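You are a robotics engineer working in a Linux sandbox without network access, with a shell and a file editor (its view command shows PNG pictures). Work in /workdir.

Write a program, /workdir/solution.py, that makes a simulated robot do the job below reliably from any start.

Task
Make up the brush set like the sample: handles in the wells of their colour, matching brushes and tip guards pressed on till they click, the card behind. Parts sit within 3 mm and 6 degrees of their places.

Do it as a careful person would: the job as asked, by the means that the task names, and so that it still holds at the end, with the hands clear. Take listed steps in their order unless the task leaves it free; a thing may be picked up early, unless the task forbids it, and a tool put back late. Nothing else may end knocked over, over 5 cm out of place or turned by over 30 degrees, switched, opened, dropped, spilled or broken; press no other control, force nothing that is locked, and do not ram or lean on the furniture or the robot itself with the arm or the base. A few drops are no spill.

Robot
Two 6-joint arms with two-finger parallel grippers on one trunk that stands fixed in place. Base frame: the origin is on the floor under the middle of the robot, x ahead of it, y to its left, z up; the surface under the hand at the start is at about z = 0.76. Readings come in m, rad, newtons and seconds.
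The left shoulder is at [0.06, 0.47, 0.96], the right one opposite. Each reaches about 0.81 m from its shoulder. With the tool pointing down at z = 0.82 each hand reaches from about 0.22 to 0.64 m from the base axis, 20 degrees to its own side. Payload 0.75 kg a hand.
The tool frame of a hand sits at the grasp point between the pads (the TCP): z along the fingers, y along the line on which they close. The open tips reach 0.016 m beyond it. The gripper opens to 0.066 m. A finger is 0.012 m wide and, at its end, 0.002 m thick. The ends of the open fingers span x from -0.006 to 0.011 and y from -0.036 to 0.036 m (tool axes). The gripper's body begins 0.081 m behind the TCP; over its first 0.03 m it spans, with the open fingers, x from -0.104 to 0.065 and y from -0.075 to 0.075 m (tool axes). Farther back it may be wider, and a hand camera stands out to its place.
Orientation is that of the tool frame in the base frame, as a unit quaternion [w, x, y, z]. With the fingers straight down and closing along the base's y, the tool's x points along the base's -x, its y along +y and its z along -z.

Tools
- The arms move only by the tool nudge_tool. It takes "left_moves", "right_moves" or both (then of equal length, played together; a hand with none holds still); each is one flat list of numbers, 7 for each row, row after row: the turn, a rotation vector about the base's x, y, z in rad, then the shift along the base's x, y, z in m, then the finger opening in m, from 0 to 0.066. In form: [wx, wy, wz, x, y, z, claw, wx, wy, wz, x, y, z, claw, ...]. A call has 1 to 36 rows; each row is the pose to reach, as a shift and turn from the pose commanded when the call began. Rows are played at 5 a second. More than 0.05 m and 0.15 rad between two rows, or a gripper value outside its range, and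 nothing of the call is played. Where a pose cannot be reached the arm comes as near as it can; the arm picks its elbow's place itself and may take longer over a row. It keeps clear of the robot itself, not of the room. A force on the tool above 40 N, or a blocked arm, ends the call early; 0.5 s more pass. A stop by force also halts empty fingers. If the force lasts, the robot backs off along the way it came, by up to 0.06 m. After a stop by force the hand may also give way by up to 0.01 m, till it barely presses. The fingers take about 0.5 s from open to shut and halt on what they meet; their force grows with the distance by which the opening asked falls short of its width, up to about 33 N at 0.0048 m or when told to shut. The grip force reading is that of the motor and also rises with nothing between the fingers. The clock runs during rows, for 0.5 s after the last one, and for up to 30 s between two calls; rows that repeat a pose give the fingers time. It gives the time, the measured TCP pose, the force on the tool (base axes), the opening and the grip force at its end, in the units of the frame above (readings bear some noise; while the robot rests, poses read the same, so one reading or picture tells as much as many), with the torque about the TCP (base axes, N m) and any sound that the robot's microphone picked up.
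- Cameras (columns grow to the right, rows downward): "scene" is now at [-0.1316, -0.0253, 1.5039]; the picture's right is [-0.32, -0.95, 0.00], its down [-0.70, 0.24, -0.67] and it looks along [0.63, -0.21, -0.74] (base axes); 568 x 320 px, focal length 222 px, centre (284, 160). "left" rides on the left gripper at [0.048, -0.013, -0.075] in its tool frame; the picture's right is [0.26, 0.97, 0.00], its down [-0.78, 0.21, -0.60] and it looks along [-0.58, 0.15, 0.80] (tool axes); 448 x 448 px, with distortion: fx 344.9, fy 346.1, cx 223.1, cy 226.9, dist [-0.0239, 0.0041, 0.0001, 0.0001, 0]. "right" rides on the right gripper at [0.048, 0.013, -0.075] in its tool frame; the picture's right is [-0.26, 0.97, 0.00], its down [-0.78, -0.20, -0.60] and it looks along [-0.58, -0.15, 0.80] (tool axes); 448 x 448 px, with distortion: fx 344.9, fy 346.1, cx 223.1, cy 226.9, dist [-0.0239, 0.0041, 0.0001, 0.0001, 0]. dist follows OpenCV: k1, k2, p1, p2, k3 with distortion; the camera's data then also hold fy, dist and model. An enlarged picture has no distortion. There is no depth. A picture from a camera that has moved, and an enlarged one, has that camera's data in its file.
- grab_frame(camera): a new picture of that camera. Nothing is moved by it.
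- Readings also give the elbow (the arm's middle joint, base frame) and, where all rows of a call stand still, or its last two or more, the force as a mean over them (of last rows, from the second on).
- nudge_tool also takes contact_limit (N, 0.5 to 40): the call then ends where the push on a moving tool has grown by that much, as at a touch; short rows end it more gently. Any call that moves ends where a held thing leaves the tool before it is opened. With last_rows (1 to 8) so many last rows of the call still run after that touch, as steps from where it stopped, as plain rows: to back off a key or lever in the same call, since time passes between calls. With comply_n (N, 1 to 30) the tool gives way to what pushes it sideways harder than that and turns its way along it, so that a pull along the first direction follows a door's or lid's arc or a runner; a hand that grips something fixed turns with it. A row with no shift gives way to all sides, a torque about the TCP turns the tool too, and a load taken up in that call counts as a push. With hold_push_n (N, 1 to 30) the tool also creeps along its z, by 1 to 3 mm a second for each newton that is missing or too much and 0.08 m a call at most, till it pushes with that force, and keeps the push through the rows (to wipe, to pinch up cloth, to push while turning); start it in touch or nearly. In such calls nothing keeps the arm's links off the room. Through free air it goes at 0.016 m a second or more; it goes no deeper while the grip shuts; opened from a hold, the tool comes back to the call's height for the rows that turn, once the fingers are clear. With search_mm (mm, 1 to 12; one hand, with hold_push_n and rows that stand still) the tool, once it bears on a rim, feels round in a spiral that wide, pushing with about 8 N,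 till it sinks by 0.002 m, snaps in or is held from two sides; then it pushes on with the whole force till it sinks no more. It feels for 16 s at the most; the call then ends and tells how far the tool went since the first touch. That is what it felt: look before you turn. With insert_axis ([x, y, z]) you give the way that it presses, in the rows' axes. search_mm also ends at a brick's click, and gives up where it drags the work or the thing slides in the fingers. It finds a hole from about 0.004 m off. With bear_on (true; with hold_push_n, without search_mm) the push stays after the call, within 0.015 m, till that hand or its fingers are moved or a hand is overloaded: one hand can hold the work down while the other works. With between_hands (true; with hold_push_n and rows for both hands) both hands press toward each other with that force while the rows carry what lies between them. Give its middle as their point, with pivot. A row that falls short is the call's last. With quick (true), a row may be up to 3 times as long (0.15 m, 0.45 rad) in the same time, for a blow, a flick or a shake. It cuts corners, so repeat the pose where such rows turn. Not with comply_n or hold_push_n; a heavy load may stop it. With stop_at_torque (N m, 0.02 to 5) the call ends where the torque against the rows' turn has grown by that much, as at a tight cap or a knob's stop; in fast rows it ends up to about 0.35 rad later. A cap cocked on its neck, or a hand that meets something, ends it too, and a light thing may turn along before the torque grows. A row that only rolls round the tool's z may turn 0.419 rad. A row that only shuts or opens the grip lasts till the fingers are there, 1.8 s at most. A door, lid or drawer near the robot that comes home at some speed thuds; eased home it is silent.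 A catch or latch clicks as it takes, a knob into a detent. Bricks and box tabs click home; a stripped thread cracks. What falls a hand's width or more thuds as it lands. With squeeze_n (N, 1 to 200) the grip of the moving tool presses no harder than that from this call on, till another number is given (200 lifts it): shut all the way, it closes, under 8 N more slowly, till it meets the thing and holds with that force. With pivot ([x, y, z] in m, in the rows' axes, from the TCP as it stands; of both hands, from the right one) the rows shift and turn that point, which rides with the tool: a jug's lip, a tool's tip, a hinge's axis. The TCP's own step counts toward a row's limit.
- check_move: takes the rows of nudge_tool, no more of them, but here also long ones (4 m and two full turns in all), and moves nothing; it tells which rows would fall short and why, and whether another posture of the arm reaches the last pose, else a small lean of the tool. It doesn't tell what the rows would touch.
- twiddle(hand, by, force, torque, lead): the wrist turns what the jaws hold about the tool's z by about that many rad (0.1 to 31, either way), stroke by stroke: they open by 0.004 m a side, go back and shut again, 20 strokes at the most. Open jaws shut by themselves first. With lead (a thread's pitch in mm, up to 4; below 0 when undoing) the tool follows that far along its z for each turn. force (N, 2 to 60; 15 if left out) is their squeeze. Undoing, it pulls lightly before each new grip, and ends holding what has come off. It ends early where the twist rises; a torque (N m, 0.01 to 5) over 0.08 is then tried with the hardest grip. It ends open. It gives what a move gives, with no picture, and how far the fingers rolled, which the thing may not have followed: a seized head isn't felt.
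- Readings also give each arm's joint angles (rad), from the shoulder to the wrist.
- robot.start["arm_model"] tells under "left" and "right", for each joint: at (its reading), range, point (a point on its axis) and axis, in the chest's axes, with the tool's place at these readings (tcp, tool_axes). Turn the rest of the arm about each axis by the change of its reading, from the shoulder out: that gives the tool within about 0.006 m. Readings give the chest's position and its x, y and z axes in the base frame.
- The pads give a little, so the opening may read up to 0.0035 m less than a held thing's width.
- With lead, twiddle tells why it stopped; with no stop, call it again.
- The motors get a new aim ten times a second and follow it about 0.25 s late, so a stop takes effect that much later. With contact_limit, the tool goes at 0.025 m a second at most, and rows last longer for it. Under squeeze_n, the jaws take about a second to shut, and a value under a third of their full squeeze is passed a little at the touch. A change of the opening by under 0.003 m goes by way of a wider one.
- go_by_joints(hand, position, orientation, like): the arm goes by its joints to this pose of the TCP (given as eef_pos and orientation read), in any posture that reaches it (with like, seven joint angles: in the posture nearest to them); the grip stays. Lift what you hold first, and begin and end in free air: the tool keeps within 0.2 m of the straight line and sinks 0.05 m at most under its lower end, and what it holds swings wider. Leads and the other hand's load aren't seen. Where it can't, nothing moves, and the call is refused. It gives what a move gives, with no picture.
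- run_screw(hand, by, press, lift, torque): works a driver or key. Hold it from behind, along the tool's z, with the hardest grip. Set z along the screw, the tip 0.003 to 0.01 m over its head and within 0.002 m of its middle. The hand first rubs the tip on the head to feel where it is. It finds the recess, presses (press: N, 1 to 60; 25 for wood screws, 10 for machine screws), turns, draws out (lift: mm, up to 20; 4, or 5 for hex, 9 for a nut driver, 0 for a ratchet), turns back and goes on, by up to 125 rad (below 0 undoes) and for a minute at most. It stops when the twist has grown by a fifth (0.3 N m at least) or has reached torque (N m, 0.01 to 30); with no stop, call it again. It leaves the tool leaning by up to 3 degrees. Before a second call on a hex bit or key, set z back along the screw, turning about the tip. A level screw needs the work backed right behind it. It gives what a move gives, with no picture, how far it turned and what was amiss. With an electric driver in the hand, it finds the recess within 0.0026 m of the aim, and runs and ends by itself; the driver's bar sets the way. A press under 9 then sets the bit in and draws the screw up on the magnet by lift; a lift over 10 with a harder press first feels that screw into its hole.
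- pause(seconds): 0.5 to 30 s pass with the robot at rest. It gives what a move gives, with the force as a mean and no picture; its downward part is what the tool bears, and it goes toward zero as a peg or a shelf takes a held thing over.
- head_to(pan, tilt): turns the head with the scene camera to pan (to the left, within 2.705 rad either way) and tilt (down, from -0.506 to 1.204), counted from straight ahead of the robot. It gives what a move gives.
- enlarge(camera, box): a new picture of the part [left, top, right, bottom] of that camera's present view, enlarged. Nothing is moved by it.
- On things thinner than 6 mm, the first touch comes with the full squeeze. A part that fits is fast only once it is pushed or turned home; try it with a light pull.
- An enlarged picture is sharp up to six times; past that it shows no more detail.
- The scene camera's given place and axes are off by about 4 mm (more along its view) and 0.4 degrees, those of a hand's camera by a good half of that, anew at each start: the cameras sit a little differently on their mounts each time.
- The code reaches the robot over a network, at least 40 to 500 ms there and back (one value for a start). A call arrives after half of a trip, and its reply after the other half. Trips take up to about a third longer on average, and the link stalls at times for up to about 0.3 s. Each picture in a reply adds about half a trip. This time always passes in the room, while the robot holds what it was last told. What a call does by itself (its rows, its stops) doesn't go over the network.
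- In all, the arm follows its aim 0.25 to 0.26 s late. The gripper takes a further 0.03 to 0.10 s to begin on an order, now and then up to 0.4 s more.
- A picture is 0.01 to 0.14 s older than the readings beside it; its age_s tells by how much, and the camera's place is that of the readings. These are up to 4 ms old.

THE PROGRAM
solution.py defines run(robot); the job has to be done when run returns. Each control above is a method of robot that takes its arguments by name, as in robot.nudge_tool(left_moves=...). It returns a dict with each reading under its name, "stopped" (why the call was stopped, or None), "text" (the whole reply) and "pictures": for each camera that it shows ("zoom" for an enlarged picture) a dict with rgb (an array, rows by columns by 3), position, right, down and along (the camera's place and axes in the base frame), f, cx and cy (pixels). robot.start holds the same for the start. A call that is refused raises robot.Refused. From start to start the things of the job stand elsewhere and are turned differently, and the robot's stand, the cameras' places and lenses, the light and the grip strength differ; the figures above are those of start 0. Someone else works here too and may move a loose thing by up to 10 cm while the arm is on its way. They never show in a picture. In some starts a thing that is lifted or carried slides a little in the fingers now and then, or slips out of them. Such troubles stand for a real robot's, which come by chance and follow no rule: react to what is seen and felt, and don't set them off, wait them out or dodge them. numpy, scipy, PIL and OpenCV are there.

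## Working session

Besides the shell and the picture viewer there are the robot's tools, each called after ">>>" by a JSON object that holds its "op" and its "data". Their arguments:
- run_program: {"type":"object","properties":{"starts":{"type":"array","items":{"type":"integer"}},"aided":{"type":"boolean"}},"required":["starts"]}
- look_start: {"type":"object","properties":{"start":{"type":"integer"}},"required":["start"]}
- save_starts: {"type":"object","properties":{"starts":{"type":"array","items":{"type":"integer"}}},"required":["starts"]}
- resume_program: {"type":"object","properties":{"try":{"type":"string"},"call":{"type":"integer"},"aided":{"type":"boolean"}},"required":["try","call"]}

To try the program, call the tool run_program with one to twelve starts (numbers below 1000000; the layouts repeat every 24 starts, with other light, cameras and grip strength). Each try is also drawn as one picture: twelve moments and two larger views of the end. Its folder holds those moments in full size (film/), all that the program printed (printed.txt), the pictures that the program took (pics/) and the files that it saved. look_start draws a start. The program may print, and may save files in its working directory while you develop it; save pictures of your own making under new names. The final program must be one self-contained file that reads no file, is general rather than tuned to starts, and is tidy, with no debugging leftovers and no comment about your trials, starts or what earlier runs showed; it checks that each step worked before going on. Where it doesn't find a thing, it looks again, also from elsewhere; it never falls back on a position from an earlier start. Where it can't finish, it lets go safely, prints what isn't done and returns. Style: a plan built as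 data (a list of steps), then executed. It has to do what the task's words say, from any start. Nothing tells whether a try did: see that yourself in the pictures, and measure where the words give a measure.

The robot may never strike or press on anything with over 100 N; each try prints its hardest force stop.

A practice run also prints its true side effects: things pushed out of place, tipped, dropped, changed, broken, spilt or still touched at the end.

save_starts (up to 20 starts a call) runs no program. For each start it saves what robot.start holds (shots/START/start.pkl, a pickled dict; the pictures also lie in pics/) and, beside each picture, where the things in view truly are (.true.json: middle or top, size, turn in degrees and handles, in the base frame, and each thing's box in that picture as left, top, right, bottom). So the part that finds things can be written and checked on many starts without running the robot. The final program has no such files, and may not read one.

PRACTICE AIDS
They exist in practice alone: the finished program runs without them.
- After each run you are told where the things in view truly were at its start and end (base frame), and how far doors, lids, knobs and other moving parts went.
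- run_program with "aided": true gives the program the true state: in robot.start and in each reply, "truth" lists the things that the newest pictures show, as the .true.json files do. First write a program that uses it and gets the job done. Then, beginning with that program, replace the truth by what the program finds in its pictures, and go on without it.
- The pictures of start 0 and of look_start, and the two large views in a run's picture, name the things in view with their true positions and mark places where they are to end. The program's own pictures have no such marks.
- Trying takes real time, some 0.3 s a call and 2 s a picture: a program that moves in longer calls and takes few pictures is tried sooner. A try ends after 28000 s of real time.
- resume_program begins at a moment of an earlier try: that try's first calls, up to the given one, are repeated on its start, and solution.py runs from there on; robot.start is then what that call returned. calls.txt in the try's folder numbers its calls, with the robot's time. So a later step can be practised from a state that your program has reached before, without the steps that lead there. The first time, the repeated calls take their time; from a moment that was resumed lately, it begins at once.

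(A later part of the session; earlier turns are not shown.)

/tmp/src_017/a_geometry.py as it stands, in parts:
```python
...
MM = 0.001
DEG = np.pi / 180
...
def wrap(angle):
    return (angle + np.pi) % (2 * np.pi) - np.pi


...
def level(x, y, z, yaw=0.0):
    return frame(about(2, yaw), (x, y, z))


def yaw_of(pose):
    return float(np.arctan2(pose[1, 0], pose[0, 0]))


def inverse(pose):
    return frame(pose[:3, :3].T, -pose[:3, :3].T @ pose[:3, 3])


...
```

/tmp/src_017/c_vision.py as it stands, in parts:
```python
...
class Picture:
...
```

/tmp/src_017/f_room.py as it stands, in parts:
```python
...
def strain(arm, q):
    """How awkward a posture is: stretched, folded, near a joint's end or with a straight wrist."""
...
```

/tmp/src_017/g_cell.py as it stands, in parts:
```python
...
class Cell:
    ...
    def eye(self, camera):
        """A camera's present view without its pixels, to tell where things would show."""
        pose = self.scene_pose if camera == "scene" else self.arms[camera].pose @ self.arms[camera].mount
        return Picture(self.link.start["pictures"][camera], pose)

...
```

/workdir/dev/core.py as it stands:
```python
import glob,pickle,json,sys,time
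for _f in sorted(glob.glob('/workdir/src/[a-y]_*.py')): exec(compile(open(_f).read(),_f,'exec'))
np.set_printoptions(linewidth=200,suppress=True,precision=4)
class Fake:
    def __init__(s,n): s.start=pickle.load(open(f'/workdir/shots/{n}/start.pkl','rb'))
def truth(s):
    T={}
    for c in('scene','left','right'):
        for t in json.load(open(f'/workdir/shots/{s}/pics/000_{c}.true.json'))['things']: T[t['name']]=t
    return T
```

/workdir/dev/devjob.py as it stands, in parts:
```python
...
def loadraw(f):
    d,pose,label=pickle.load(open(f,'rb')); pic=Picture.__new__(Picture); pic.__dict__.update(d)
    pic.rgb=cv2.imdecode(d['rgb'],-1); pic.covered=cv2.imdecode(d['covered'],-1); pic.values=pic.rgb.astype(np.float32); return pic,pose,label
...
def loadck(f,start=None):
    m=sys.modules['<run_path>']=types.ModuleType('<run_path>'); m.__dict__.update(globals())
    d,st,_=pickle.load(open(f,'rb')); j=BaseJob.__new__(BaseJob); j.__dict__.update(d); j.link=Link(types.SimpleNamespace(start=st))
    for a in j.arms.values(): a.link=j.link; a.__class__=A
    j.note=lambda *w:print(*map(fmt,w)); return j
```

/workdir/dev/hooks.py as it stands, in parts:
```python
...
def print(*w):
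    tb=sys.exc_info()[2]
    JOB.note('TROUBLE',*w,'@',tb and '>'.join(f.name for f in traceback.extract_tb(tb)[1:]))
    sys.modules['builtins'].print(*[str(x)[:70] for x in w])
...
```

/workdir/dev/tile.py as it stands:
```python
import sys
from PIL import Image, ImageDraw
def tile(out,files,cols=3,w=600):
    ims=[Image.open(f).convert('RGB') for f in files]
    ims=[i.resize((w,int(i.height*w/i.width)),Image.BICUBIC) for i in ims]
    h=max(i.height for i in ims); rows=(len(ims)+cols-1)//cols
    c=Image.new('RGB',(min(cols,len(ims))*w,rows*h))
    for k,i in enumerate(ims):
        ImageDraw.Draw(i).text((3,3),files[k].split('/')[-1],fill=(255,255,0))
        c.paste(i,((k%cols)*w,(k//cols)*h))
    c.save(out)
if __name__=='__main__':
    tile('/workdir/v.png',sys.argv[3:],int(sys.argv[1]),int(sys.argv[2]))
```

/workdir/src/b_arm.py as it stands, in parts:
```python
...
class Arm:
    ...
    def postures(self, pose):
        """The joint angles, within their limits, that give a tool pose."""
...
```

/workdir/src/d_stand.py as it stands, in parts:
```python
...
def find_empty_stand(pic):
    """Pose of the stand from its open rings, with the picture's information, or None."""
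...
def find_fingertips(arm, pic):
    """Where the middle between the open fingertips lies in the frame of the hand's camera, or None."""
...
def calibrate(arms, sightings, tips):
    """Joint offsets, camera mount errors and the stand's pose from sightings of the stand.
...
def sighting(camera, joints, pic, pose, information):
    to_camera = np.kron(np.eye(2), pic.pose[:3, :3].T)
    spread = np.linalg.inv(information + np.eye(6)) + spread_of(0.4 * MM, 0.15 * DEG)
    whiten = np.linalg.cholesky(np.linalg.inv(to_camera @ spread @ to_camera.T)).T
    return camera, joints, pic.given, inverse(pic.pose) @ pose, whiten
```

```bash
cd /workdir/dev; cat > t30.py <<'E'
from devjob import *
for d in sorted(glob.glob('/workdir/runs/01[78]_start*')):
    j=loadck(sorted(glob.glob(d+'/ck_*.pkl'),key=os.path.getmtime)[3]); R=[loadraw(f) for f in sorted(glob.glob(d+'/raw/*.pkl'))[4:12]]
    S=[]; tips={'right':[],'left':[]}; T=truth(int(d.split('start')[1])%24)['empty brush stand']
    for side,rr in (('right',R[:4]),('left',R[4:])):
        a=j.arms[side]; a.offsets=np.zeros(6)
        for pic,pose,_ in rr:
            q=min(a.postures(pic.given@inverse(a.given_mount)),key=lambda q:strain(a,q)); S.append(sighting(side,q,pic,*find_empty_stand(pic)))
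            t=find_fingertips(a,pic); tips[side]+=[t]*(t is not None)
    out=[]
    for tp in ({'right':[],'left':[]},tips):
        e,st,m=calibrate(j.arms,S,tp); out.append('misfit %.1f stand %s yaw %.1f R %s L %s'%(m,((st@level(0,.011,0))[:2,3]/MM-np.array(T['centre'][:2])/MM).round(1),wrap(yaw_of(st)-T['yaw']*DEG)/DEG,(e['right'][:3]/DEG).round(1),(e['left'][:3]/DEG).round(1)))
    print(d[-2:],' || '.join(out))
E
python3 t30.py; python3 tile.py 4 300 $(ls ../runs/018_start31/fits/*.jpg | sed -n 9,12p)
```

```text
t0 misfit 1.8 stand [5.7 4.5] yaw 1.0 R [ 1.9  0.1 -0.2] L [ 0.6  0.4 -0.8] || misfit 1.8 stand [6.5 2.4] yaw 1.2 R [ 1.8  0.2 -0.3] L [ 0.6  0.2 -0.6]
t1 misfit 1.8 stand [4.4 2.5] yaw -0.3 R [-0.8 -0.3  0.4] L [ 0.1  0.3 -0.3] || misfit 2.5 stand [4.6 1.1] yaw -0.0 R [-0.9 -0.3  0.4] L [ 0.1  0.1 -0.3]Traceback (most recent call last):
  File "/workdir/dev/t30.py", line 8, in <module>
    q=min(a.postures(pic.given@inverse(a.given_mount)),key=lambda q:strain(a,q)); S.append(sighting(side,q,pic,*find_empty_stand(pic)))
ValueError: min() iterable argument is empty
```

View /workdir/v.png

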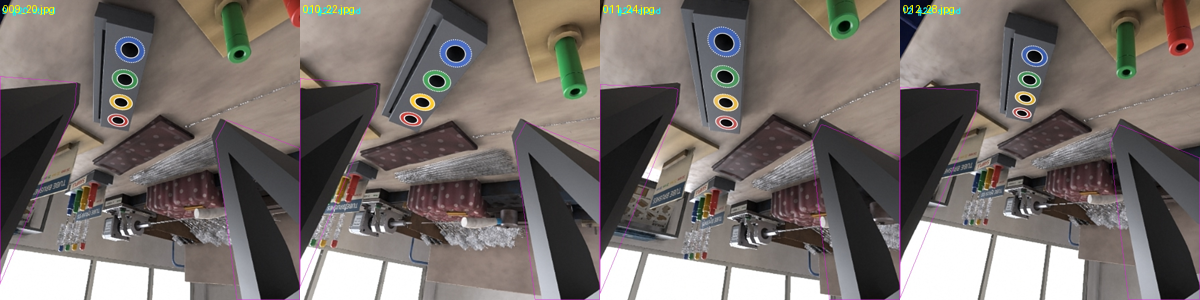

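```bash
cd /workdir/dev; sed -i 's/a=j.arms\[side\]; a.offsets=np.zeros(6)/a=j.arms[side]; a.offsets=np.zeros(6); a.allows=lambda q:True/; s/q=min(a.postures(pic.given@inverse(a.given_mount)),key=lambda q:strain(a,q));/q=least_squares(lambda q:twist_to(a.forward(q),pic.given@inverse(a.given_mount)),[.5,.3,1.5,0,1,0]).x;/' t30.py; python3 t30.py; cat > t31.py <<'E'
from devjob import *
import core
d='/workdir/runs/018_start31'; j=loadck(d+'/ck_0.pkl'); a=j.arms['left']
old=core.fit_edges
def fe(*x):
    r=old(*x); print(r[0][:3,3]/MM,r[2]); return r
core.fit_edges=fe
for f in sorted(glob.glob(d+'/raw/*.pkl'))[8:12]: find_fingertips(a,loadraw(f)[0])
find_fingertips(a,Picture(j.link.start['pictures']['left'],np.eye(4)))
E
python3 t31.py
```

```text
t0 misfit 1.8 stand [5.7 4.5] yaw 1.0 R [ 1.9  0.1 -0.2] L [ 0.6  0.4 -0.8] || misfit 1.8 stand [6.5 2.4] yaw 1.2 R [ 1.8  0.2 -0.3] L [ 0.6  0.2 -0.6]
t1 misfit 1.8 stand [4.4 2.5] yaw -0.3 R [-0.8 -0.3  0.4] L [ 0.1  0.3 -0.3] || misfit 2.5 stand [4.6 1.1] yaw -0.0 R [-0.9 -0.3  0.4] L [ 0.1  0.1 -0.3]
13 misfit 2.6 stand [ 4.8 -5.8] yaw -2.4 R [-2.3  0.2 -0.2] L [ 0.5  0.5 -1.4] || misfit 3.4 stand [ 4.7 -5.5] yaw -2.1 R [-2.2  0.2 -0.3] L [ 0.1  0.3 -0.9]
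17 misfit 1.0 stand [-2.5  3.4] yaw -0.5 R [-1.1  0.  -0.3] L [-0.2  0.1 -0.4] || misfit 1.2 stand [-0.4  1.7] yaw -0.3 R [-1.2  0.1 -0.3] L [-0.4  0.2 -0.3]
26 misfit 2.6 stand [-1.5 -3.8] yaw 0.0 R [-0.8 -0.3  0.3] L [ 0.9 -0.  -0.2] || misfit 2.9 stand [-3.4 -3.3] yaw 0.1 R [-0.8 -0.5  0.5] L [ 0.8  0.  -0.1]
27 misfit 1.5 stand [2.2 1.5] yaw 0.4 R [-0.1  0.  -0.2] L [-0.2 -0.6  1. ] || misfit 1.8 stand [1.7 2.2] yaw 0.3 R [-0.1 -0.2 -0. ] L [-0.4 -0.4  0.9]
28 misfit 2.1 stand [-3.3 -7.9] yaw -2.4 R [-1.6  0.1 -0. ] L [ 1.3 -0.7  1.6] || misfit 2.5 stand [-6.4 -3.9] yaw -1.9 R [-0.9 -0.3  0.1] L [ 1.6 -0.3  0.9]
29 misfit 1.7 stand [-4.8  5.4] yaw 1.1 R [-0.7 -0.1  0.2] L [-0.  -0.3  0.1] || misfit 2.3 stand [-3.   4.3] yaw 0.8 R [-1.1 -0.4  0.4] L [-0.3 -0.4  0.4]
30 misfit 2.4 stand [-0.3 -7.6] yaw -0.5 R [-0.2 -0.5  0.7] L [-0.6  0.3 -0.8] || misfit 2.9 stand [ 0.5 -7.7] yaw -0.7 R [-0.3 -0.   0.5] L [-0.7 -0.2 -0.5]
31 misfit 2.5 stand [3.9 3.8] yaw -0.3 R [-0.7 -0.1  0. ] L [-0.1 -0.1 -0.1] || misfit 2.4 stand [3.  2.7] yaw -0.3 R [-0.7  0.  -0.1] L [ 0.  -0.1 -0.1]
33 misfit 1.7 stand [-5.3 -3.4] yaw -0.4 R [ 0.3  0.2 -0.1] L [ 1.  -0.1  0.5] || misfit 2.2 stand [-4.9 -2.4] yaw -0.4 R [ 0.3 -0.1  0.1] L [1.  0.3 0.2]
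41 misfit 1.5 stand [1.  2.7] yaw -0.6 R [-1.2  0.1 -0.6] L [-0.4  0.3 -0.4] || misfit 1.5 stand [0.3 2.1] yaw -0.6 R [-1.2  0.2 -0.6] L [-0.3  0.  -0.2]
[-0.1008 -2.7526  1.6389] 0.5757575757575758
[-0.094  -2.7491  1.7214] 0.5454545454545454
[-0.0969 -2.7503  1.6835] 0.5606060606060606
[-0.2927  0.9419  1.935 ] 0.48484848484848486
[-0.1209 -2.7176  1.7774] 0.5757575757575758
```

```bash
cd /workdir; ls; wc -l src/*; ls dev runs | head -120
```

```text
dev
lay.py
pics
runs
shots
solution.py
src
start0
v.png
v2.png
   103 src/a_geometry.py
   254 src/b_arm.py
   222 src/c_vision.py
   125 src/d_stand.py
   121 src/e_parts.py
   148 src/f_room.py
   291 src/g_cell.py
   168 src/h_find.py
   217 src/i_survey.py
   333 src/j_job.py
   188 src/k_card.py
    82 src/l_plan.py
  2252 total
dev:
__pycache__
a.txt
b.txt
build.py
cal.pkl
colstat.py
core.py
devjob.py
ed.py
ex.py
ex2.py
ex3.py
ex4.py
hooks.py
kin.py
lay2.py
lg.sh
old_j_job.txt
old_k_card.txt
refit.py
stats.py
t1.py
t10.py
t11.py
t12.py
t13.py
t14.py
t15.py
t16.py
t17.py
t18.py
t19.py
t2.py
t20.py
t21.py
t22.py
t23.py
t24.py
t25.py
t26.py
t27.py
t28.py
t29.py
t3.py
t30.py
t31.py
t4.py
t5.py
t6.py
t7.py
t8.py
t9.py
tile.py
vis0.py

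runs:
002_start1
004_start0
005_start0
006_start0
006_start1
006_start4
007_start0
007_start1
007_start2
007_start3
007_start4
007_start5
007_start6
007_start7
007_start8
008_start0
009_start0
010_start0
010_start3
010_start5
010_start7
011_start0
011_start3
011_start5
011_start7
012_start0
012_start3
012_start5
012_start7
013_start5
014_start5
015_start5
016_start11
016_start13
016_start17
016_start4
017_start0
017_start1
017_start13
017_start17
018_start26
018_start27
018_start28
018_start29
018_start30
018_start31
018_start33
018_start41
```

```bash
cd /workdir; cat src/a_*.py src/b_*.py src/c_*.py
```

```text
import copy
from collections import namedtuple

import numpy as np
import cv2
from scipy.optimize import least_squares
from scipy.spatial.transform import Rotation

MM = 0.001
DEG = np.pi / 180
UP = np.array([0.0, 0.0, 1.0])
UNITS = np.repeat([MM, DEG], 3)


class Setback(Exception):
    """A step did not work out and may be tried again."""


class Stopped(Setback):
    """An arm did not get to the end of its move."""


# ---------------------------------------------------------------- geometry

def norm(v):
    return float(np.linalg.norm(v))


def unit(v):
    return np.asarray(v, float) / max(norm(v), 1e-12)


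def wrap(angle):
    return (angle + np.pi) % (2 * np.pi) - np.pi


def turn(vector):
    return cv2.Rodrigues(np.asarray(vector, float))[0]


def turn_of(matrix):
    return Rotation.from_matrix(matrix).as_rotvec()


def turn_between(a, b):
    """The shortest rotation vector that takes direction a to direction b."""
    axis = np.cross(a, b)
    return unit(axis) * np.arctan2(norm(axis), np.dot(a, b))


def about(axis, angle):
    """Rotation matrices about a coordinate axis, for an angle or an array of them."""
    angle = np.asarray(angle, float)
    i, j = (axis + 1) % 3, (axis + 2) % 3
    out = np.zeros(angle.shape + (3, 3))
    out[..., axis, axis] = 1
    out[..., i, i] = out[..., j, j] = np.cos(angle)
    out[..., j, i] = np.sin(angle)
    out[..., i, j] = -np.sin(angle)
    return out


def frame(rotation=np.eye(3), place=(0, 0, 0)):
    out = np.eye(4)
    out[:3, :3], out[:3, 3] = rotation, place
    return out


def level(x, y, z, yaw=0.0):
    return frame(about(2, yaw), (x, y, z))


def yaw_of(pose):
    return float(np.arctan2(pose[1, 0], pose[0, 0]))


def inverse(pose):
    return frame(pose[:3, :3].T, -pose[:3, :3].T @ pose[:3, 3])


def carry(pose, points):
    return np.asarray(points, float) @ pose[:3, :3].T + pose[:3, 3]


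def shifted(pose, by):
    return frame(pose[:3, :3], pose[:3, 3] + by)


def twisted(pose, twist):
    """The pose shifted by twist[:3] and turned about its own origin by twist[3:]."""
    return frame(turn(twist[3:]) @ pose[:3, :3], pose[:3, 3] + twist[:3])


def twist_to(pose, goal):
    return np.r_[goal[:3, 3] - pose[:3, 3], turn_of(goal[:3, :3] @ pose[:3, :3].T)]


def tool_axes(heading, tilt, flipped=False):
    """Fingers down, then swung by tilt to point toward heading; they close level."""
    return (about(2, heading) @ about(1, -tilt) @ np.diag([-1.0, 1.0, -1.0])
            @ about(2, np.pi * flipped))


# ---------------------------------------------------------------- the arms

JOINTS = [0, 1, 3, 4, 5, 6]          # of the seven readings, the third is no joint
UPPER_ARM, ELBOW_BEND, FOREARM, HAND = 0.3059, 0.1974, 0.3, 0.1997
DEAD_BAND = np.array([5, 12, 6, 5, 7, 5]) * 1e-3     # rad that friction holds each joint
LAG = np.array([3.5, 12, 5.5, 4, 4.5, 3]) * 1e-3      # rad that it stops short of its aim
STIFFNESS = np.array([100, 265, 227, 20, 110, 10])    # N m for each rad that a joint is off its aim
FULL_OPEN = 0.066


class Arm:
    """Kinematics and driver of one arm. Poses are true ones: readings plus joint offsets."""

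    def __init__(self, link, side):
        model = link.start["arm_model"][side]
        self.link, self.side = link, side
        self.sign = 1 if side == "right" else -1
        self.shoulder = np.add(model["point"][1], link.reply["chest position"])
        self.limits = np.array(model["range"])[JOINTS]
        self.offsets = np.zeros(6)
        self.mount_error = np.zeros(6)
        self.given_mount = inverse(self.read_pose) @ given_pose(link.start["pictures"][side])
        self.opening = min(self.width, FULL_OPEN)
        self.held = self.taken_at = None      # (part, its pose in the tool frame), and a posture
        self.rest()
        self.commanded, self.synced = self.read_pose, False

    def reading(self, name):
        return self.link.reply[f"{self.side}_{name}"]

    @property
    def read_joints(self):
        return np.array(self.reading("joint angles"))[JOINTS]

    @property
    def read_pose(self):
        rotation = Rotation.from_quat(np.roll(self.reading("orientation"), -1))
        return frame(rotation.as_matrix(), self.reading("eef_pos"))

    @property
    def width(self):
        return self.reading("grip_width")

    @property
    def joints(self):
        return self.read_joints + self.offsets

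    @property
    def pose(self):
        return self.correction(self.read_joints, self.offsets) @ self.read_pose

    @property
    def mount(self):
        return self.given_mount @ twisted(np.eye(4), self.mount_error)

    def correction(self, read_joints, offsets):
        return self.forward(read_joints + offsets) @ inverse(self.forward(read_joints))

    def chain(self, q):
        """Elbow, wrist and tool pose for joint angles, or for an array of them."""
        q = np.asarray(q, float)
        swing = about(2, self.sign * q[..., 0])
        elbow = self.shoulder + (swing @ about(1, q[..., 1] + ELBOW_BEND))[..., 2] * UPPER_ARM
        fore = swing @ about(1, q[..., 1] + q[..., 2])
        wrist = elbow + fore[..., 2] * FOREARM
        tool = np.zeros(q.shape[:-1] + (4, 4))
        tool[..., :3, :3] = (fore @ about(2, self.sign * q[..., 3]) @ about(1, q[..., 4])
                             @ about(2, self.sign * q[..., 5]))
        tool[..., :3, 3] = wrist + tool[..., :3, 2] * HAND
        tool[..., 3, 3] = 1
        return elbow, wrist, tool

    def forward(self, q):
        return self.chain(q)[2]

    def postures(self, pose):
        """The joint angles, within their limits, that give a tool pose."""
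        reach = pose[:3, 3] - pose[:3, 2] * HAND - self.shoulder
        span = norm(reach)
        if not 0.05 < span < UPPER_ARM + FOREARM - 2 * MM:
            return []
        swing = np.arctan2(reach[1], reach[0])
        at_shoulder = np.arccos((UPPER_ARM ** 2 + span ** 2 - FOREARM ** 2) / (2 * UPPER_ARM * span))
        at_elbow = np.arccos((UPPER_ARM ** 2 + FOREARM ** 2 - span ** 2) / (2 * UPPER_ARM * FOREARM))
        upper = np.arccos(reach[2] / span) - at_shoulder
        fore = upper + np.pi - at_elbow
        m = (about(2, swing) @ about(1, fore)).T @ pose[:3, :3]
        out = []
        for s in (1, -1):
            q = np.array([self.sign * swing, upper - ELBOW_BEND, fore - upper + ELBOW_BEND,
                          self.sign * np.arctan2(s * m[1, 2], s * m[0, 2]),
                          s * np.arccos(np.clip(m[2, 2], -1, 1)),
                          self.sign * np.arctan2(s * m[2, 1], -s * m[2, 0])])
            if self.allows(q):
                out.append(q)
        return out

    def allows(self, q):
        read = q - self.offsets
        return np.all((read > self.limits[:, 0] + 0.06) & (read < self.limits[:, 1] - 0.06))

    def posture_near(self, pose, near):
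        found = self.postures(pose)
        return min(found, key=lambda q: norm(q - near)) if found else None

    def line(self, q, goal, step=0.01):
        """Postures along the straight way from posture q to a tool pose, or None."""
        start = self.forward(q)
        twist = twist_to(start, goal)
        count = int(max(norm(twist[:3]) / step, norm(twist[3:]) / 0.08)) + 1
        out = []
        for i in range(1, count + 1):
            following = self.posture_near(twisted(start, twist * i / count), q)
            if following is None or np.abs(following - q).max() > 0.4:
                return None
            out.append(following)
            q = following
        return out

    def jacobian(self, q):
        poses = self.forward(q + np.vstack([np.zeros(6), np.eye(6) * 1e-5]))
        return np.array([twist_to(poses[0], pose) for pose in poses[1:]]).T / 1e-5

    def aim_for(self, q):
        """The pose to command so that the arm, for all its sag and friction, rests in posture q."""
        elbow, wrist, _ = self.chain(q)
        sag = np.zeros(6)
        sag[1] = 0.043 * norm((wrist - self.shoulder)[:2])
        sag[2] = 0.022 * norm((wrist - elbow)[:2])
        return self.forward(q - self.offsets - sag + LAG * self.sense + self.trim + self.push)

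    def play(self, postures, pushes=None, **options):
        """Plays postures as rows, with further rows between them where steps are too long."""
        aims = [self.commanded]
        for i, q in enumerate(postures):
            self.sense = np.clip(self.sense + 4 * (q - self.target) / DEAD_BAND, -1, 1)
            self.target, self.push = q, self.push if pushes is None else pushes[i]
            twist = twist_to(aims[-1], self.aim_for(q))
            count = int(max(norm(twist[:3]) / 0.048, norm(twist[3:]) / 0.145)) + 1
            aims += [twisted(aims[-1], twist * k / count) for k in range(1, count + 1)]
        for first in range(1, len(aims), 36):
            rows = []
            for aim in aims[first:first + 36]:
                twist = twist_to(self.commanded, aim)
                rows += [*twist[3:], *twist[:3], self.opening]
            reply = self.link.call("nudge_tool", **{f"{self.side}_moves": [float(x) for x in rows]},
                                   **options)
            self.commanded = aim
            if reply["stopped"]:
                self.lose_aim()
                raise Stopped(f"the {self.side} arm was stopped: {reply['stopped']}")
            if "out of reach" in reply["text"] and norm(twist_to(self.read_pose, aim) / UNITS) > 20:
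                self.lose_aim()
                raise Stopped(f"the {self.side} arm could not follow")
        if np.abs(self.joints - self.target).max() > 0.5:
            self.lose_aim()
            raise Stopped(f"the {self.side} arm has taken another posture")

    def rest(self):
        """Takes the posture that the arm is in for the one that it should be in."""
        self.target, (self.trim, self.sense, self.push) = self.joints, np.zeros((3, 6))

    def lose_aim(self):
        """After a move that ended early, guesses the commanded pose from where the arm is."""
        self.rest()
        self.commanded, self.synced = self.aim_for(self.target), False

    def follow(self, way, speed=1.0, **options):
        """Moves through a list of postures, easing in and out; speed 1 is the fastest."""
        way = np.vstack([self.target, way])
        way = np.vstack([np.linspace(a, b, 4, endpoint=False) for a, b in zip(way, way[1:])] + [way[-1]])
        poses = self.forward(way)
        steps = np.abs([twist_to(a, b) for a, b in zip(poses, poses[1:])])
        effort = np.max([np.linalg.norm(steps[:, :3], axis=1) / 0.04,
                         np.linalg.norm(steps[:, 3:], axis=1) / 0.12,
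                         np.abs(np.diff(way, axis=0)).max(1) / 0.13], 0) / speed
        done = np.r_[0, np.cumsum(effort + 1e-9)]
        count = int(done[-1]) + 2
        pace = np.minimum(1, np.minimum(np.arange(1, count + 1), np.arange(count, 0, -1)) / 2)
        marks = np.cumsum(pace) / pace.sum() * done[-1]
        self.play(np.array([np.interp(marks, done, joint) for joint in way.T]).T, **options)

    def glide(self, pose, speed=0.4, **options):
        way = self.line(self.target, pose)
        if way is None:
            raise Setback(f"the {self.side} arm cannot go straight there")
        self.follow(way, speed, **options)

    def settle(self, pose, back=UP, tolerance=0.6 * MM, tries=5):
        """Comes to a pose from one side, with a better aim each time, till it rests there.

        Every joint arrives the way that it turns when the tool goes on from there, so that
        friction holds it back by the same amount each time and in the move that follows.
        """
        q = self.posture_near(pose, self.target)
        if q is None:
            raise Setback(f"out of the {self.side} arm's reach")
        jacobian = self.jacobian(q)
        lead = np.linalg.solve(jacobian, np.r_[back * 0.007, 0, 0, 0])
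        lead = np.where(lead < 0, -1, 1) * np.maximum(np.abs(lead), 1.4 * DEAD_BAND)
        if norm(self.forward(self.target)[:3, 3] - pose[:3, 3]) > 0.025:
            self.glide(self.forward(q + lead), 0.6)
        for attempt in range(tries):
            self.play([q + lead * share for share in (1, 1, 0.6, 0.25, 0, 0)])
            miss = twist_to(self.pose, pose)
            self.link.trace("settle", self.side, attempt, -miss[:3] / MM, (self.joints - q) * 1e3, self.trim * 1e3, np.sign(lead))
            if norm(miss[:3] - 0.7 * back * (miss[:3] @ back)) < tolerance:
                break
            self.trim = self.trim + np.linalg.solve(jacobian, miss) * max(0.3, 0.6 / (attempt + 1))

    def press(self, force, point):
        """Presses straight down at a point with so many newtons, by aiming beyond the posture."""
        load = np.array([0, 0, -force])
        lever = point - self.forward(self.target)[:3, 3]
        push = self.jacobian(self.target).T @ np.r_[load, np.cross(lever, load)] / STIFFNESS
        steps = int(abs(push[1] - self.push[1]) / 0.009) + 1
        pushes = [*np.linspace(self.push, push, steps + 1)[1:], push]
        self.play([self.target] * len(pushes), pushes)

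    def grip(self, opening, **options):
        self.opening = float(np.clip(opening, 0, FULL_OPEN))
        self.play([self.target] * 3, **options)

    def jump(self, q):
        """Goes to a posture by the joints; this also makes the commanded pose known."""
        self.rest()
        aim = self.aim_for(q)
        self.link.call("go_by_joints", hand=self.side, position=aim[:3, 3].tolist(),
                       orientation=np.roll(Rotation.from_matrix(aim[:3, :3]).as_quat(), 1).tolist(),
                       like=np.insert(q - self.offsets, 2, 0.0).tolist())
        self.commanded, self.target, self.synced = aim, q, True


class Link:
    """The robot, with its newest readings."""

    def __init__(self, robot):
        self.robot, self.start, self.reply = robot, robot.start, robot.start
        self.clicks = 0

    def trace(self, *what):
        pass

    def call(self, name, **arguments):
        try:
            reply = getattr(self.robot, name)(**arguments)
        except self.robot.Refused as refusal:
            raise Setback(f"{name} was refused: {refusal}") from None
        if "left_eef_pos" in reply:
            self.reply = reply
        self.clicks += any(f"heard: {sound}" in reply["text"] for sound in ("snap", "click"))
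        return reply


# ---------------------------------------------------------------- pictures

COLOURS = ("red", "yellow", "green", "blue")


def given_pose(data):
    left, _, right = np.linalg.svd(np.array([data["right"], data["down"], data["along"]], float).T)
    return frame(left @ right, data["position"])


def vividness(rgb, colour):
    """How strongly pixels show a colour; above 1 they have it for sure."""
    r, g, b = np.moveaxis(np.asarray(rgb, np.float32), -1, 0)
    if colour == "red":
        return np.minimum((r - g) / (0.4 * r + 4), (r - b) / (0.42 * r + 4)) * (g - b < 0.27 * (r - b))
    if colour == "yellow":
        return (g - b) / (0.46 * g + 5) * ((g > 0.57 * r) & (g < 1.05 * r))
    if colour == "green":
        return np.minimum(g - r, g - b) / (0.2 * g + 4)
    if colour == "blue":
        return np.minimum((b - r) / (0.28 * b + 4), (b - g) / (0.17 * b + 3))
    return np.minimum((b - r) / (0.2 * b + 4), (g - r) / (0.15 * g + 1))      # the card's dark blue band


class Picture:
    def __init__(self, data, pose):
        self.rgb = np.ascontiguousarray(data["rgb"], np.uint8)
        self.values = self.rgb.astype(np.float32)
        self.size = np.array(self.rgb.shape[1::-1])
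        self.given, self.pose = given_pose(data), pose
        self.focal = np.array([data["f"], data.get("fy", data["f"])], float)
        self.centre = np.array([data["cx"], data["cy"]], float)
        self.dist = np.array(data.get("dist", np.zeros(2)), float)
        self.masks = {}
        self.covered = np.zeros(self.rgb.shape[:2], np.uint8)

    def project(self, points):
        local = carry(inverse(self.pose), points)
        flat = local[..., :2] / np.maximum(local[..., 2:], 0.01)
        r2 = np.minimum((flat ** 2).sum(-1, keepdims=True), 1.5)
        return flat * (1 + self.dist[0] * r2 + self.dist[1] * r2 ** 2) * self.focal + self.centre

    def rays(self, pixels):
        flat = bent = (np.asarray(pixels, float) - self.centre) / self.focal
        for _ in range(3):
            r2 = (flat ** 2).sum(-1, keepdims=True)
            flat = bent / (1 + self.dist[0] * r2 + self.dist[1] * r2 ** 2)
        return np.concatenate([flat, np.ones_like(r2)], -1) @ self.pose[:3, :3].T

    def at_height(self, pixels, z):
        rays, eye = self.rays(pixels), self.pose[:3, 3]
        return eye + rays * (z - eye[2]) / np.minimum(rays[..., 2:], -1e-3)

    def shows(self, pixels, border=2):
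        inside = np.clip(pixels, border, self.size - 1 - border)
        return np.all(inside == pixels, -1) & (self.covered[tuple(inside.astype(int).T[::-1])] == 0)

    def behind(self, bodies):
        """The picture with convex bodies, each a set of points, marked as covering it."""
        out = copy.copy(self)
        out.covered = self.covered.copy()
        for points in bodies:
            pixels = np.clip(self.project(points), -5000, 5000).astype(np.int32)
            if carry(inverse(self.pose), points)[:, 2].min() > 0:
                cv2.fillConvexPoly(out.covered, cv2.convexHull(pixels), 1)
        return out

    def sample(self, pixels):
        pixels = pixels.astype(np.float32)
        return cv2.remap(self.values, pixels[..., 0], pixels[..., 1], cv2.INTER_LINEAR,
                         borderMode=cv2.BORDER_REPLICATE)

    def mask(self, colour):
        if colour not in self.masks:
            self.masks[colour] = vividness(cv2.GaussianBlur(self.values, (0, 0), 0.6), colour) > 1
        return self.masks[colour]

    def scale(self, point):
        """Pixels to a metre at a point."""
        return self.focal[0] / max((point - self.pose[:3, 3]) @ self.pose[:3, 2], 0.02)

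    def edges(self, pixels, normals, colour, reach, gloss):
        """How far along each outward normal the colour ends, and where it was found to.

        A shiny rim may hide the colour for the last gloss pixels. With no colour, any edge will do.
        """
        steps = np.arange(-2 * int(reach + gloss + 3), 2 * int(reach + 3) + 1) / 2
        profile = self.sample(pixels[:, None] + normals[:, None] * steps[:, None])
        slope = np.linalg.norm(np.roll(profile, -1, 1) - np.roll(profile, 1, 1), axis=-1)
        score = slope * (np.abs(steps) <= reach)
        if colour:
            vivid = vividness(profile, colour)
            coloured = vivid > np.clip(0.7 * np.percentile(vivid, 90, axis=1, keepdims=True), 0.6, 1)
            score *= np.any([np.roll(coloured, k, 1) for k in range(4, 5 + int(2 * gloss))], 0)
            score *= ~np.roll(coloured, -4, 1)
        else:
            score = np.minimum(score, 30 + 0.05 * score) * (slope >= np.maximum(np.roll(slope, 1, 1), np.roll(slope, -1, 1)))
            slope = np.minimum(slope, 30 + 0.05 * slope)
        best = (score / (1 + (steps / reach) ** 2)).argmax(1)
        rows = np.arange(len(best))[:, None]
        around = np.clip(best[:, None] + np.arange(-3, 4), 0, len(steps) - 1)
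        peak = score[rows[:, 0], best]
        weights = np.maximum(slope[rows, around] - 0.4 * peak[:, None], 0) + 1e-9
        return (weights * steps[around]).sum(1) / weights.sum(1), peak > 8


def circle(radius, centre, count=48):
    angles = np.arange(count) * 2 * np.pi / count
    return np.c_[np.cos(angles), np.sin(angles), 0 * angles] * radius + centre


def fit_edges(pic, pose, spread, borders, first_reach=2.5 * MM):
    """Fits a pose to colour edges.

    spread is the covariance of the pose's twist; borders(pic, pose) lists (colour, points,
    next points), each pair a short piece of edge with the colour on its right in the picture.
    Returns the pose, the picture's information about it and the share of the edges that fit.
    """
    prior, start = np.linalg.inv(spread), pose
    information, share = np.zeros((6, 6)), 0.0
    scale = pic.scale(pose[:3, 3])
    for least, span in ((4, first_reach), (3, 1.2 * MM), (2, 0.6 * MM), (2, 0.5 * MM)):
        reach = max(least, span * scale)
        points, normals, targets, count = [], [], [], 0
        for colour, here, there in borders(pic, pose):
            pixels = pic.project(carry(pose, here))
            along = pic.project(carry(pose, there)) - pixels
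            normal = along[:, ::-1] * [1, -1] / (np.linalg.norm(along, axis=1, keepdims=True) + 1e-9)
            pixels, here = pixels + along / 2, (here + there) / 2
            seen = pic.shows(pixels, 4)
            if seen.any():
                offset, found = pic.edges(pixels[seen], normal[seen], colour, reach, 0.7 * MM * scale)
                points.append(here[seen][found])
                normals.append(normal[seen][found])
                targets.append((pixels[seen] + normal[seen] * offset[:, None])[found])
                count += int(seen.sum())
        if sum(map(len, points)) < 10:
            return start, np.zeros((6, 6)), 0.0
        points, normals, targets = np.vstack(points), np.vstack(normals), np.vstack(targets)
        noise = max(0.35, reach / 5)
        swell, unsure = 0.0, 0.3 + 0.06 * MM * scale       # blur and gloss shift all edges alike
        for _ in range(4):
            world = carry(pose, points)
            pixels = pic.project(world)
            miss = ((targets - pixels) * normals).sum(1)
            push = np.stack([((pic.project(world + d) - pixels) * normals).sum(1) / 1e-5
                             for d in np.eye(3) * 1e-5], 1)
            rows = np.c_[push, np.cross(world - pose[:3, 3], push)]
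            weights = 1 / (1 + ((miss - swell) / (1.5 * noise)) ** 2) ** 2 / (4 * noise ** 2)
            total, alike = weights.sum() + unsure ** -2, weights @ rows
            swell = weights @ miss / total
            information = rows.T @ (rows * weights[:, None]) - np.outer(alike, alike) / total
            pull = rows.T @ (weights * (miss - swell)) + prior @ twist_to(pose, start)
            pose = twisted(pose, np.linalg.solve(information + prior, pull))
        share = float((np.abs(miss) < max(0.9, 0.3 * MM * scale)).sum() / count)
    return pose, information, share


def likely_shifts(pic, pose, spread, point, most):
    """A grid of the shifts in the picture that a point of an unsure pose may have.

    Also returns how unlikely each is, and the matrix that turns a shift into the pose's twist.
    """
    push = (pic.project(point + np.eye(3) * 1e-5) - pic.project(point)).T / 1e-5
    push = push @ np.c_[np.eye(3), -np.cross(np.eye(3), point - pose[:3, 3])]
    seen = push @ spread @ push.T + 4 * np.eye(2)
    span = np.minimum(3.5 * np.sqrt(np.diag(seen)), most).astype(int)
    shifts = np.stack(np.meshgrid(*(np.arange(-s, s + 1) for s in span)), -1)
    return shifts, (shifts @ np.linalg.inv(seen) * shifts).sum(-1), spread @ push.T @ np.linalg.inv(seen)


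def line_up(pic, pose, spread, colour, outlines, hiding=()):
    """Shifts a pose till its outlines in the picture cover the likeliest patch of its colour.

    The bodies in hiding lie in front of it and shift with it.
    """
    points, pixels = (np.vstack(v) for v in zip(*outlines))
    middle = carry(pose, points.mean(0))
    shifts, costs, twists = likely_shifts(pic, pose, spread, middle, 250)
    band = int(max(2, 2.5 * MM * pic.scale(middle)))
    corner = np.floor(pixels.min(0)).astype(int) - band
    if np.ptp(pixels, axis=0).max() > 2 * pic.size.max():
        return pose
    shape = np.zeros(np.ceil(pixels.max(0) - corner).astype(int)[::-1] + band + 1, np.uint8)
    for _, outline in outlines:
        cv2.fillConvexPoly(shape, np.round(outline - corner).astype(np.int32), 1)
    template = 2.0 * shape - cv2.dilate(shape, np.ones((2 * band + 1,) * 2))
    for body in hiding:
        cv2.fillConvexPoly(template, cv2.convexHull((pic.project(body) - corner).astype(np.int32)), 0)
    span = shifts[-1, -1]
    votes = ((pic.mask(colour) - 0.35) * (pic.covered == 0)).astype(np.float32)
    window = cv2.warpAffine(votes, np.c_[np.eye(2), span - corner],
                            tuple(int(v) for v in np.array(shape.shape[::-1]) + 2 * span))
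    match = cv2.matchTemplate(window, template.astype(np.float32), cv2.TM_CCORR) / shape.sum()
    return twisted(pose, twists @ shifts.reshape(-1, 2)[(match - 0.015 * costs).argmax()])


def snap_to_edges(pic, poses, spread, borders):
    """Of some poses, each free to shift across the picture, the one whose borders lie on edges best."""
    blurred, best = cv2.GaussianBlur(pic.values, (0, 0), 1.0), (-np.inf, poses[0])
    slopes = np.stack([cv2.Sobel(blurred, cv2.CV_32F, *order) / 8 for order in ((1, 0), (0, 1))], -1)
    for rank, pose in enumerate(poses):
        (_, here, there), = borders(pic, pose)
        pixels = pic.project(carry(pose, here))
        normals = (pic.project(carry(pose, there)) - pixels)[:, ::-1] * [1, -1]
        shown = pic.shows(pixels, 4)
        if shown.sum() > 20:
            pixels, normals = pixels[shown], normals[shown] / np.linalg.norm(normals[shown], axis=1)[:, None]
            shifts, costs, twists = likely_shifts(pic, pose, spread, carry(pose, here.mean(0)), 25)
            shifts, costs = shifts.reshape(-1, 2), costs.ravel()
            at = np.clip(np.round(pixels + shifts[:, None]).astype(int), 0, pic.size - 1)
            across = np.linalg.norm((slopes[at[..., 1], at[..., 0]] * normals[:, None]).sum(-1), axis=-1)
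            match = np.minimum(across / 8, 1).mean(1) - 0.01 * costs - 0.002 * rank
            if match.max() > best[0]:
                best = match.max(), twisted(pose, twists @ shifts[match.argmax()])
    return best[1]


def spread_of(shift, turns):
    return np.diag(np.r_[np.ones(3) * shift, np.ones(3) * turns] ** 2)
```

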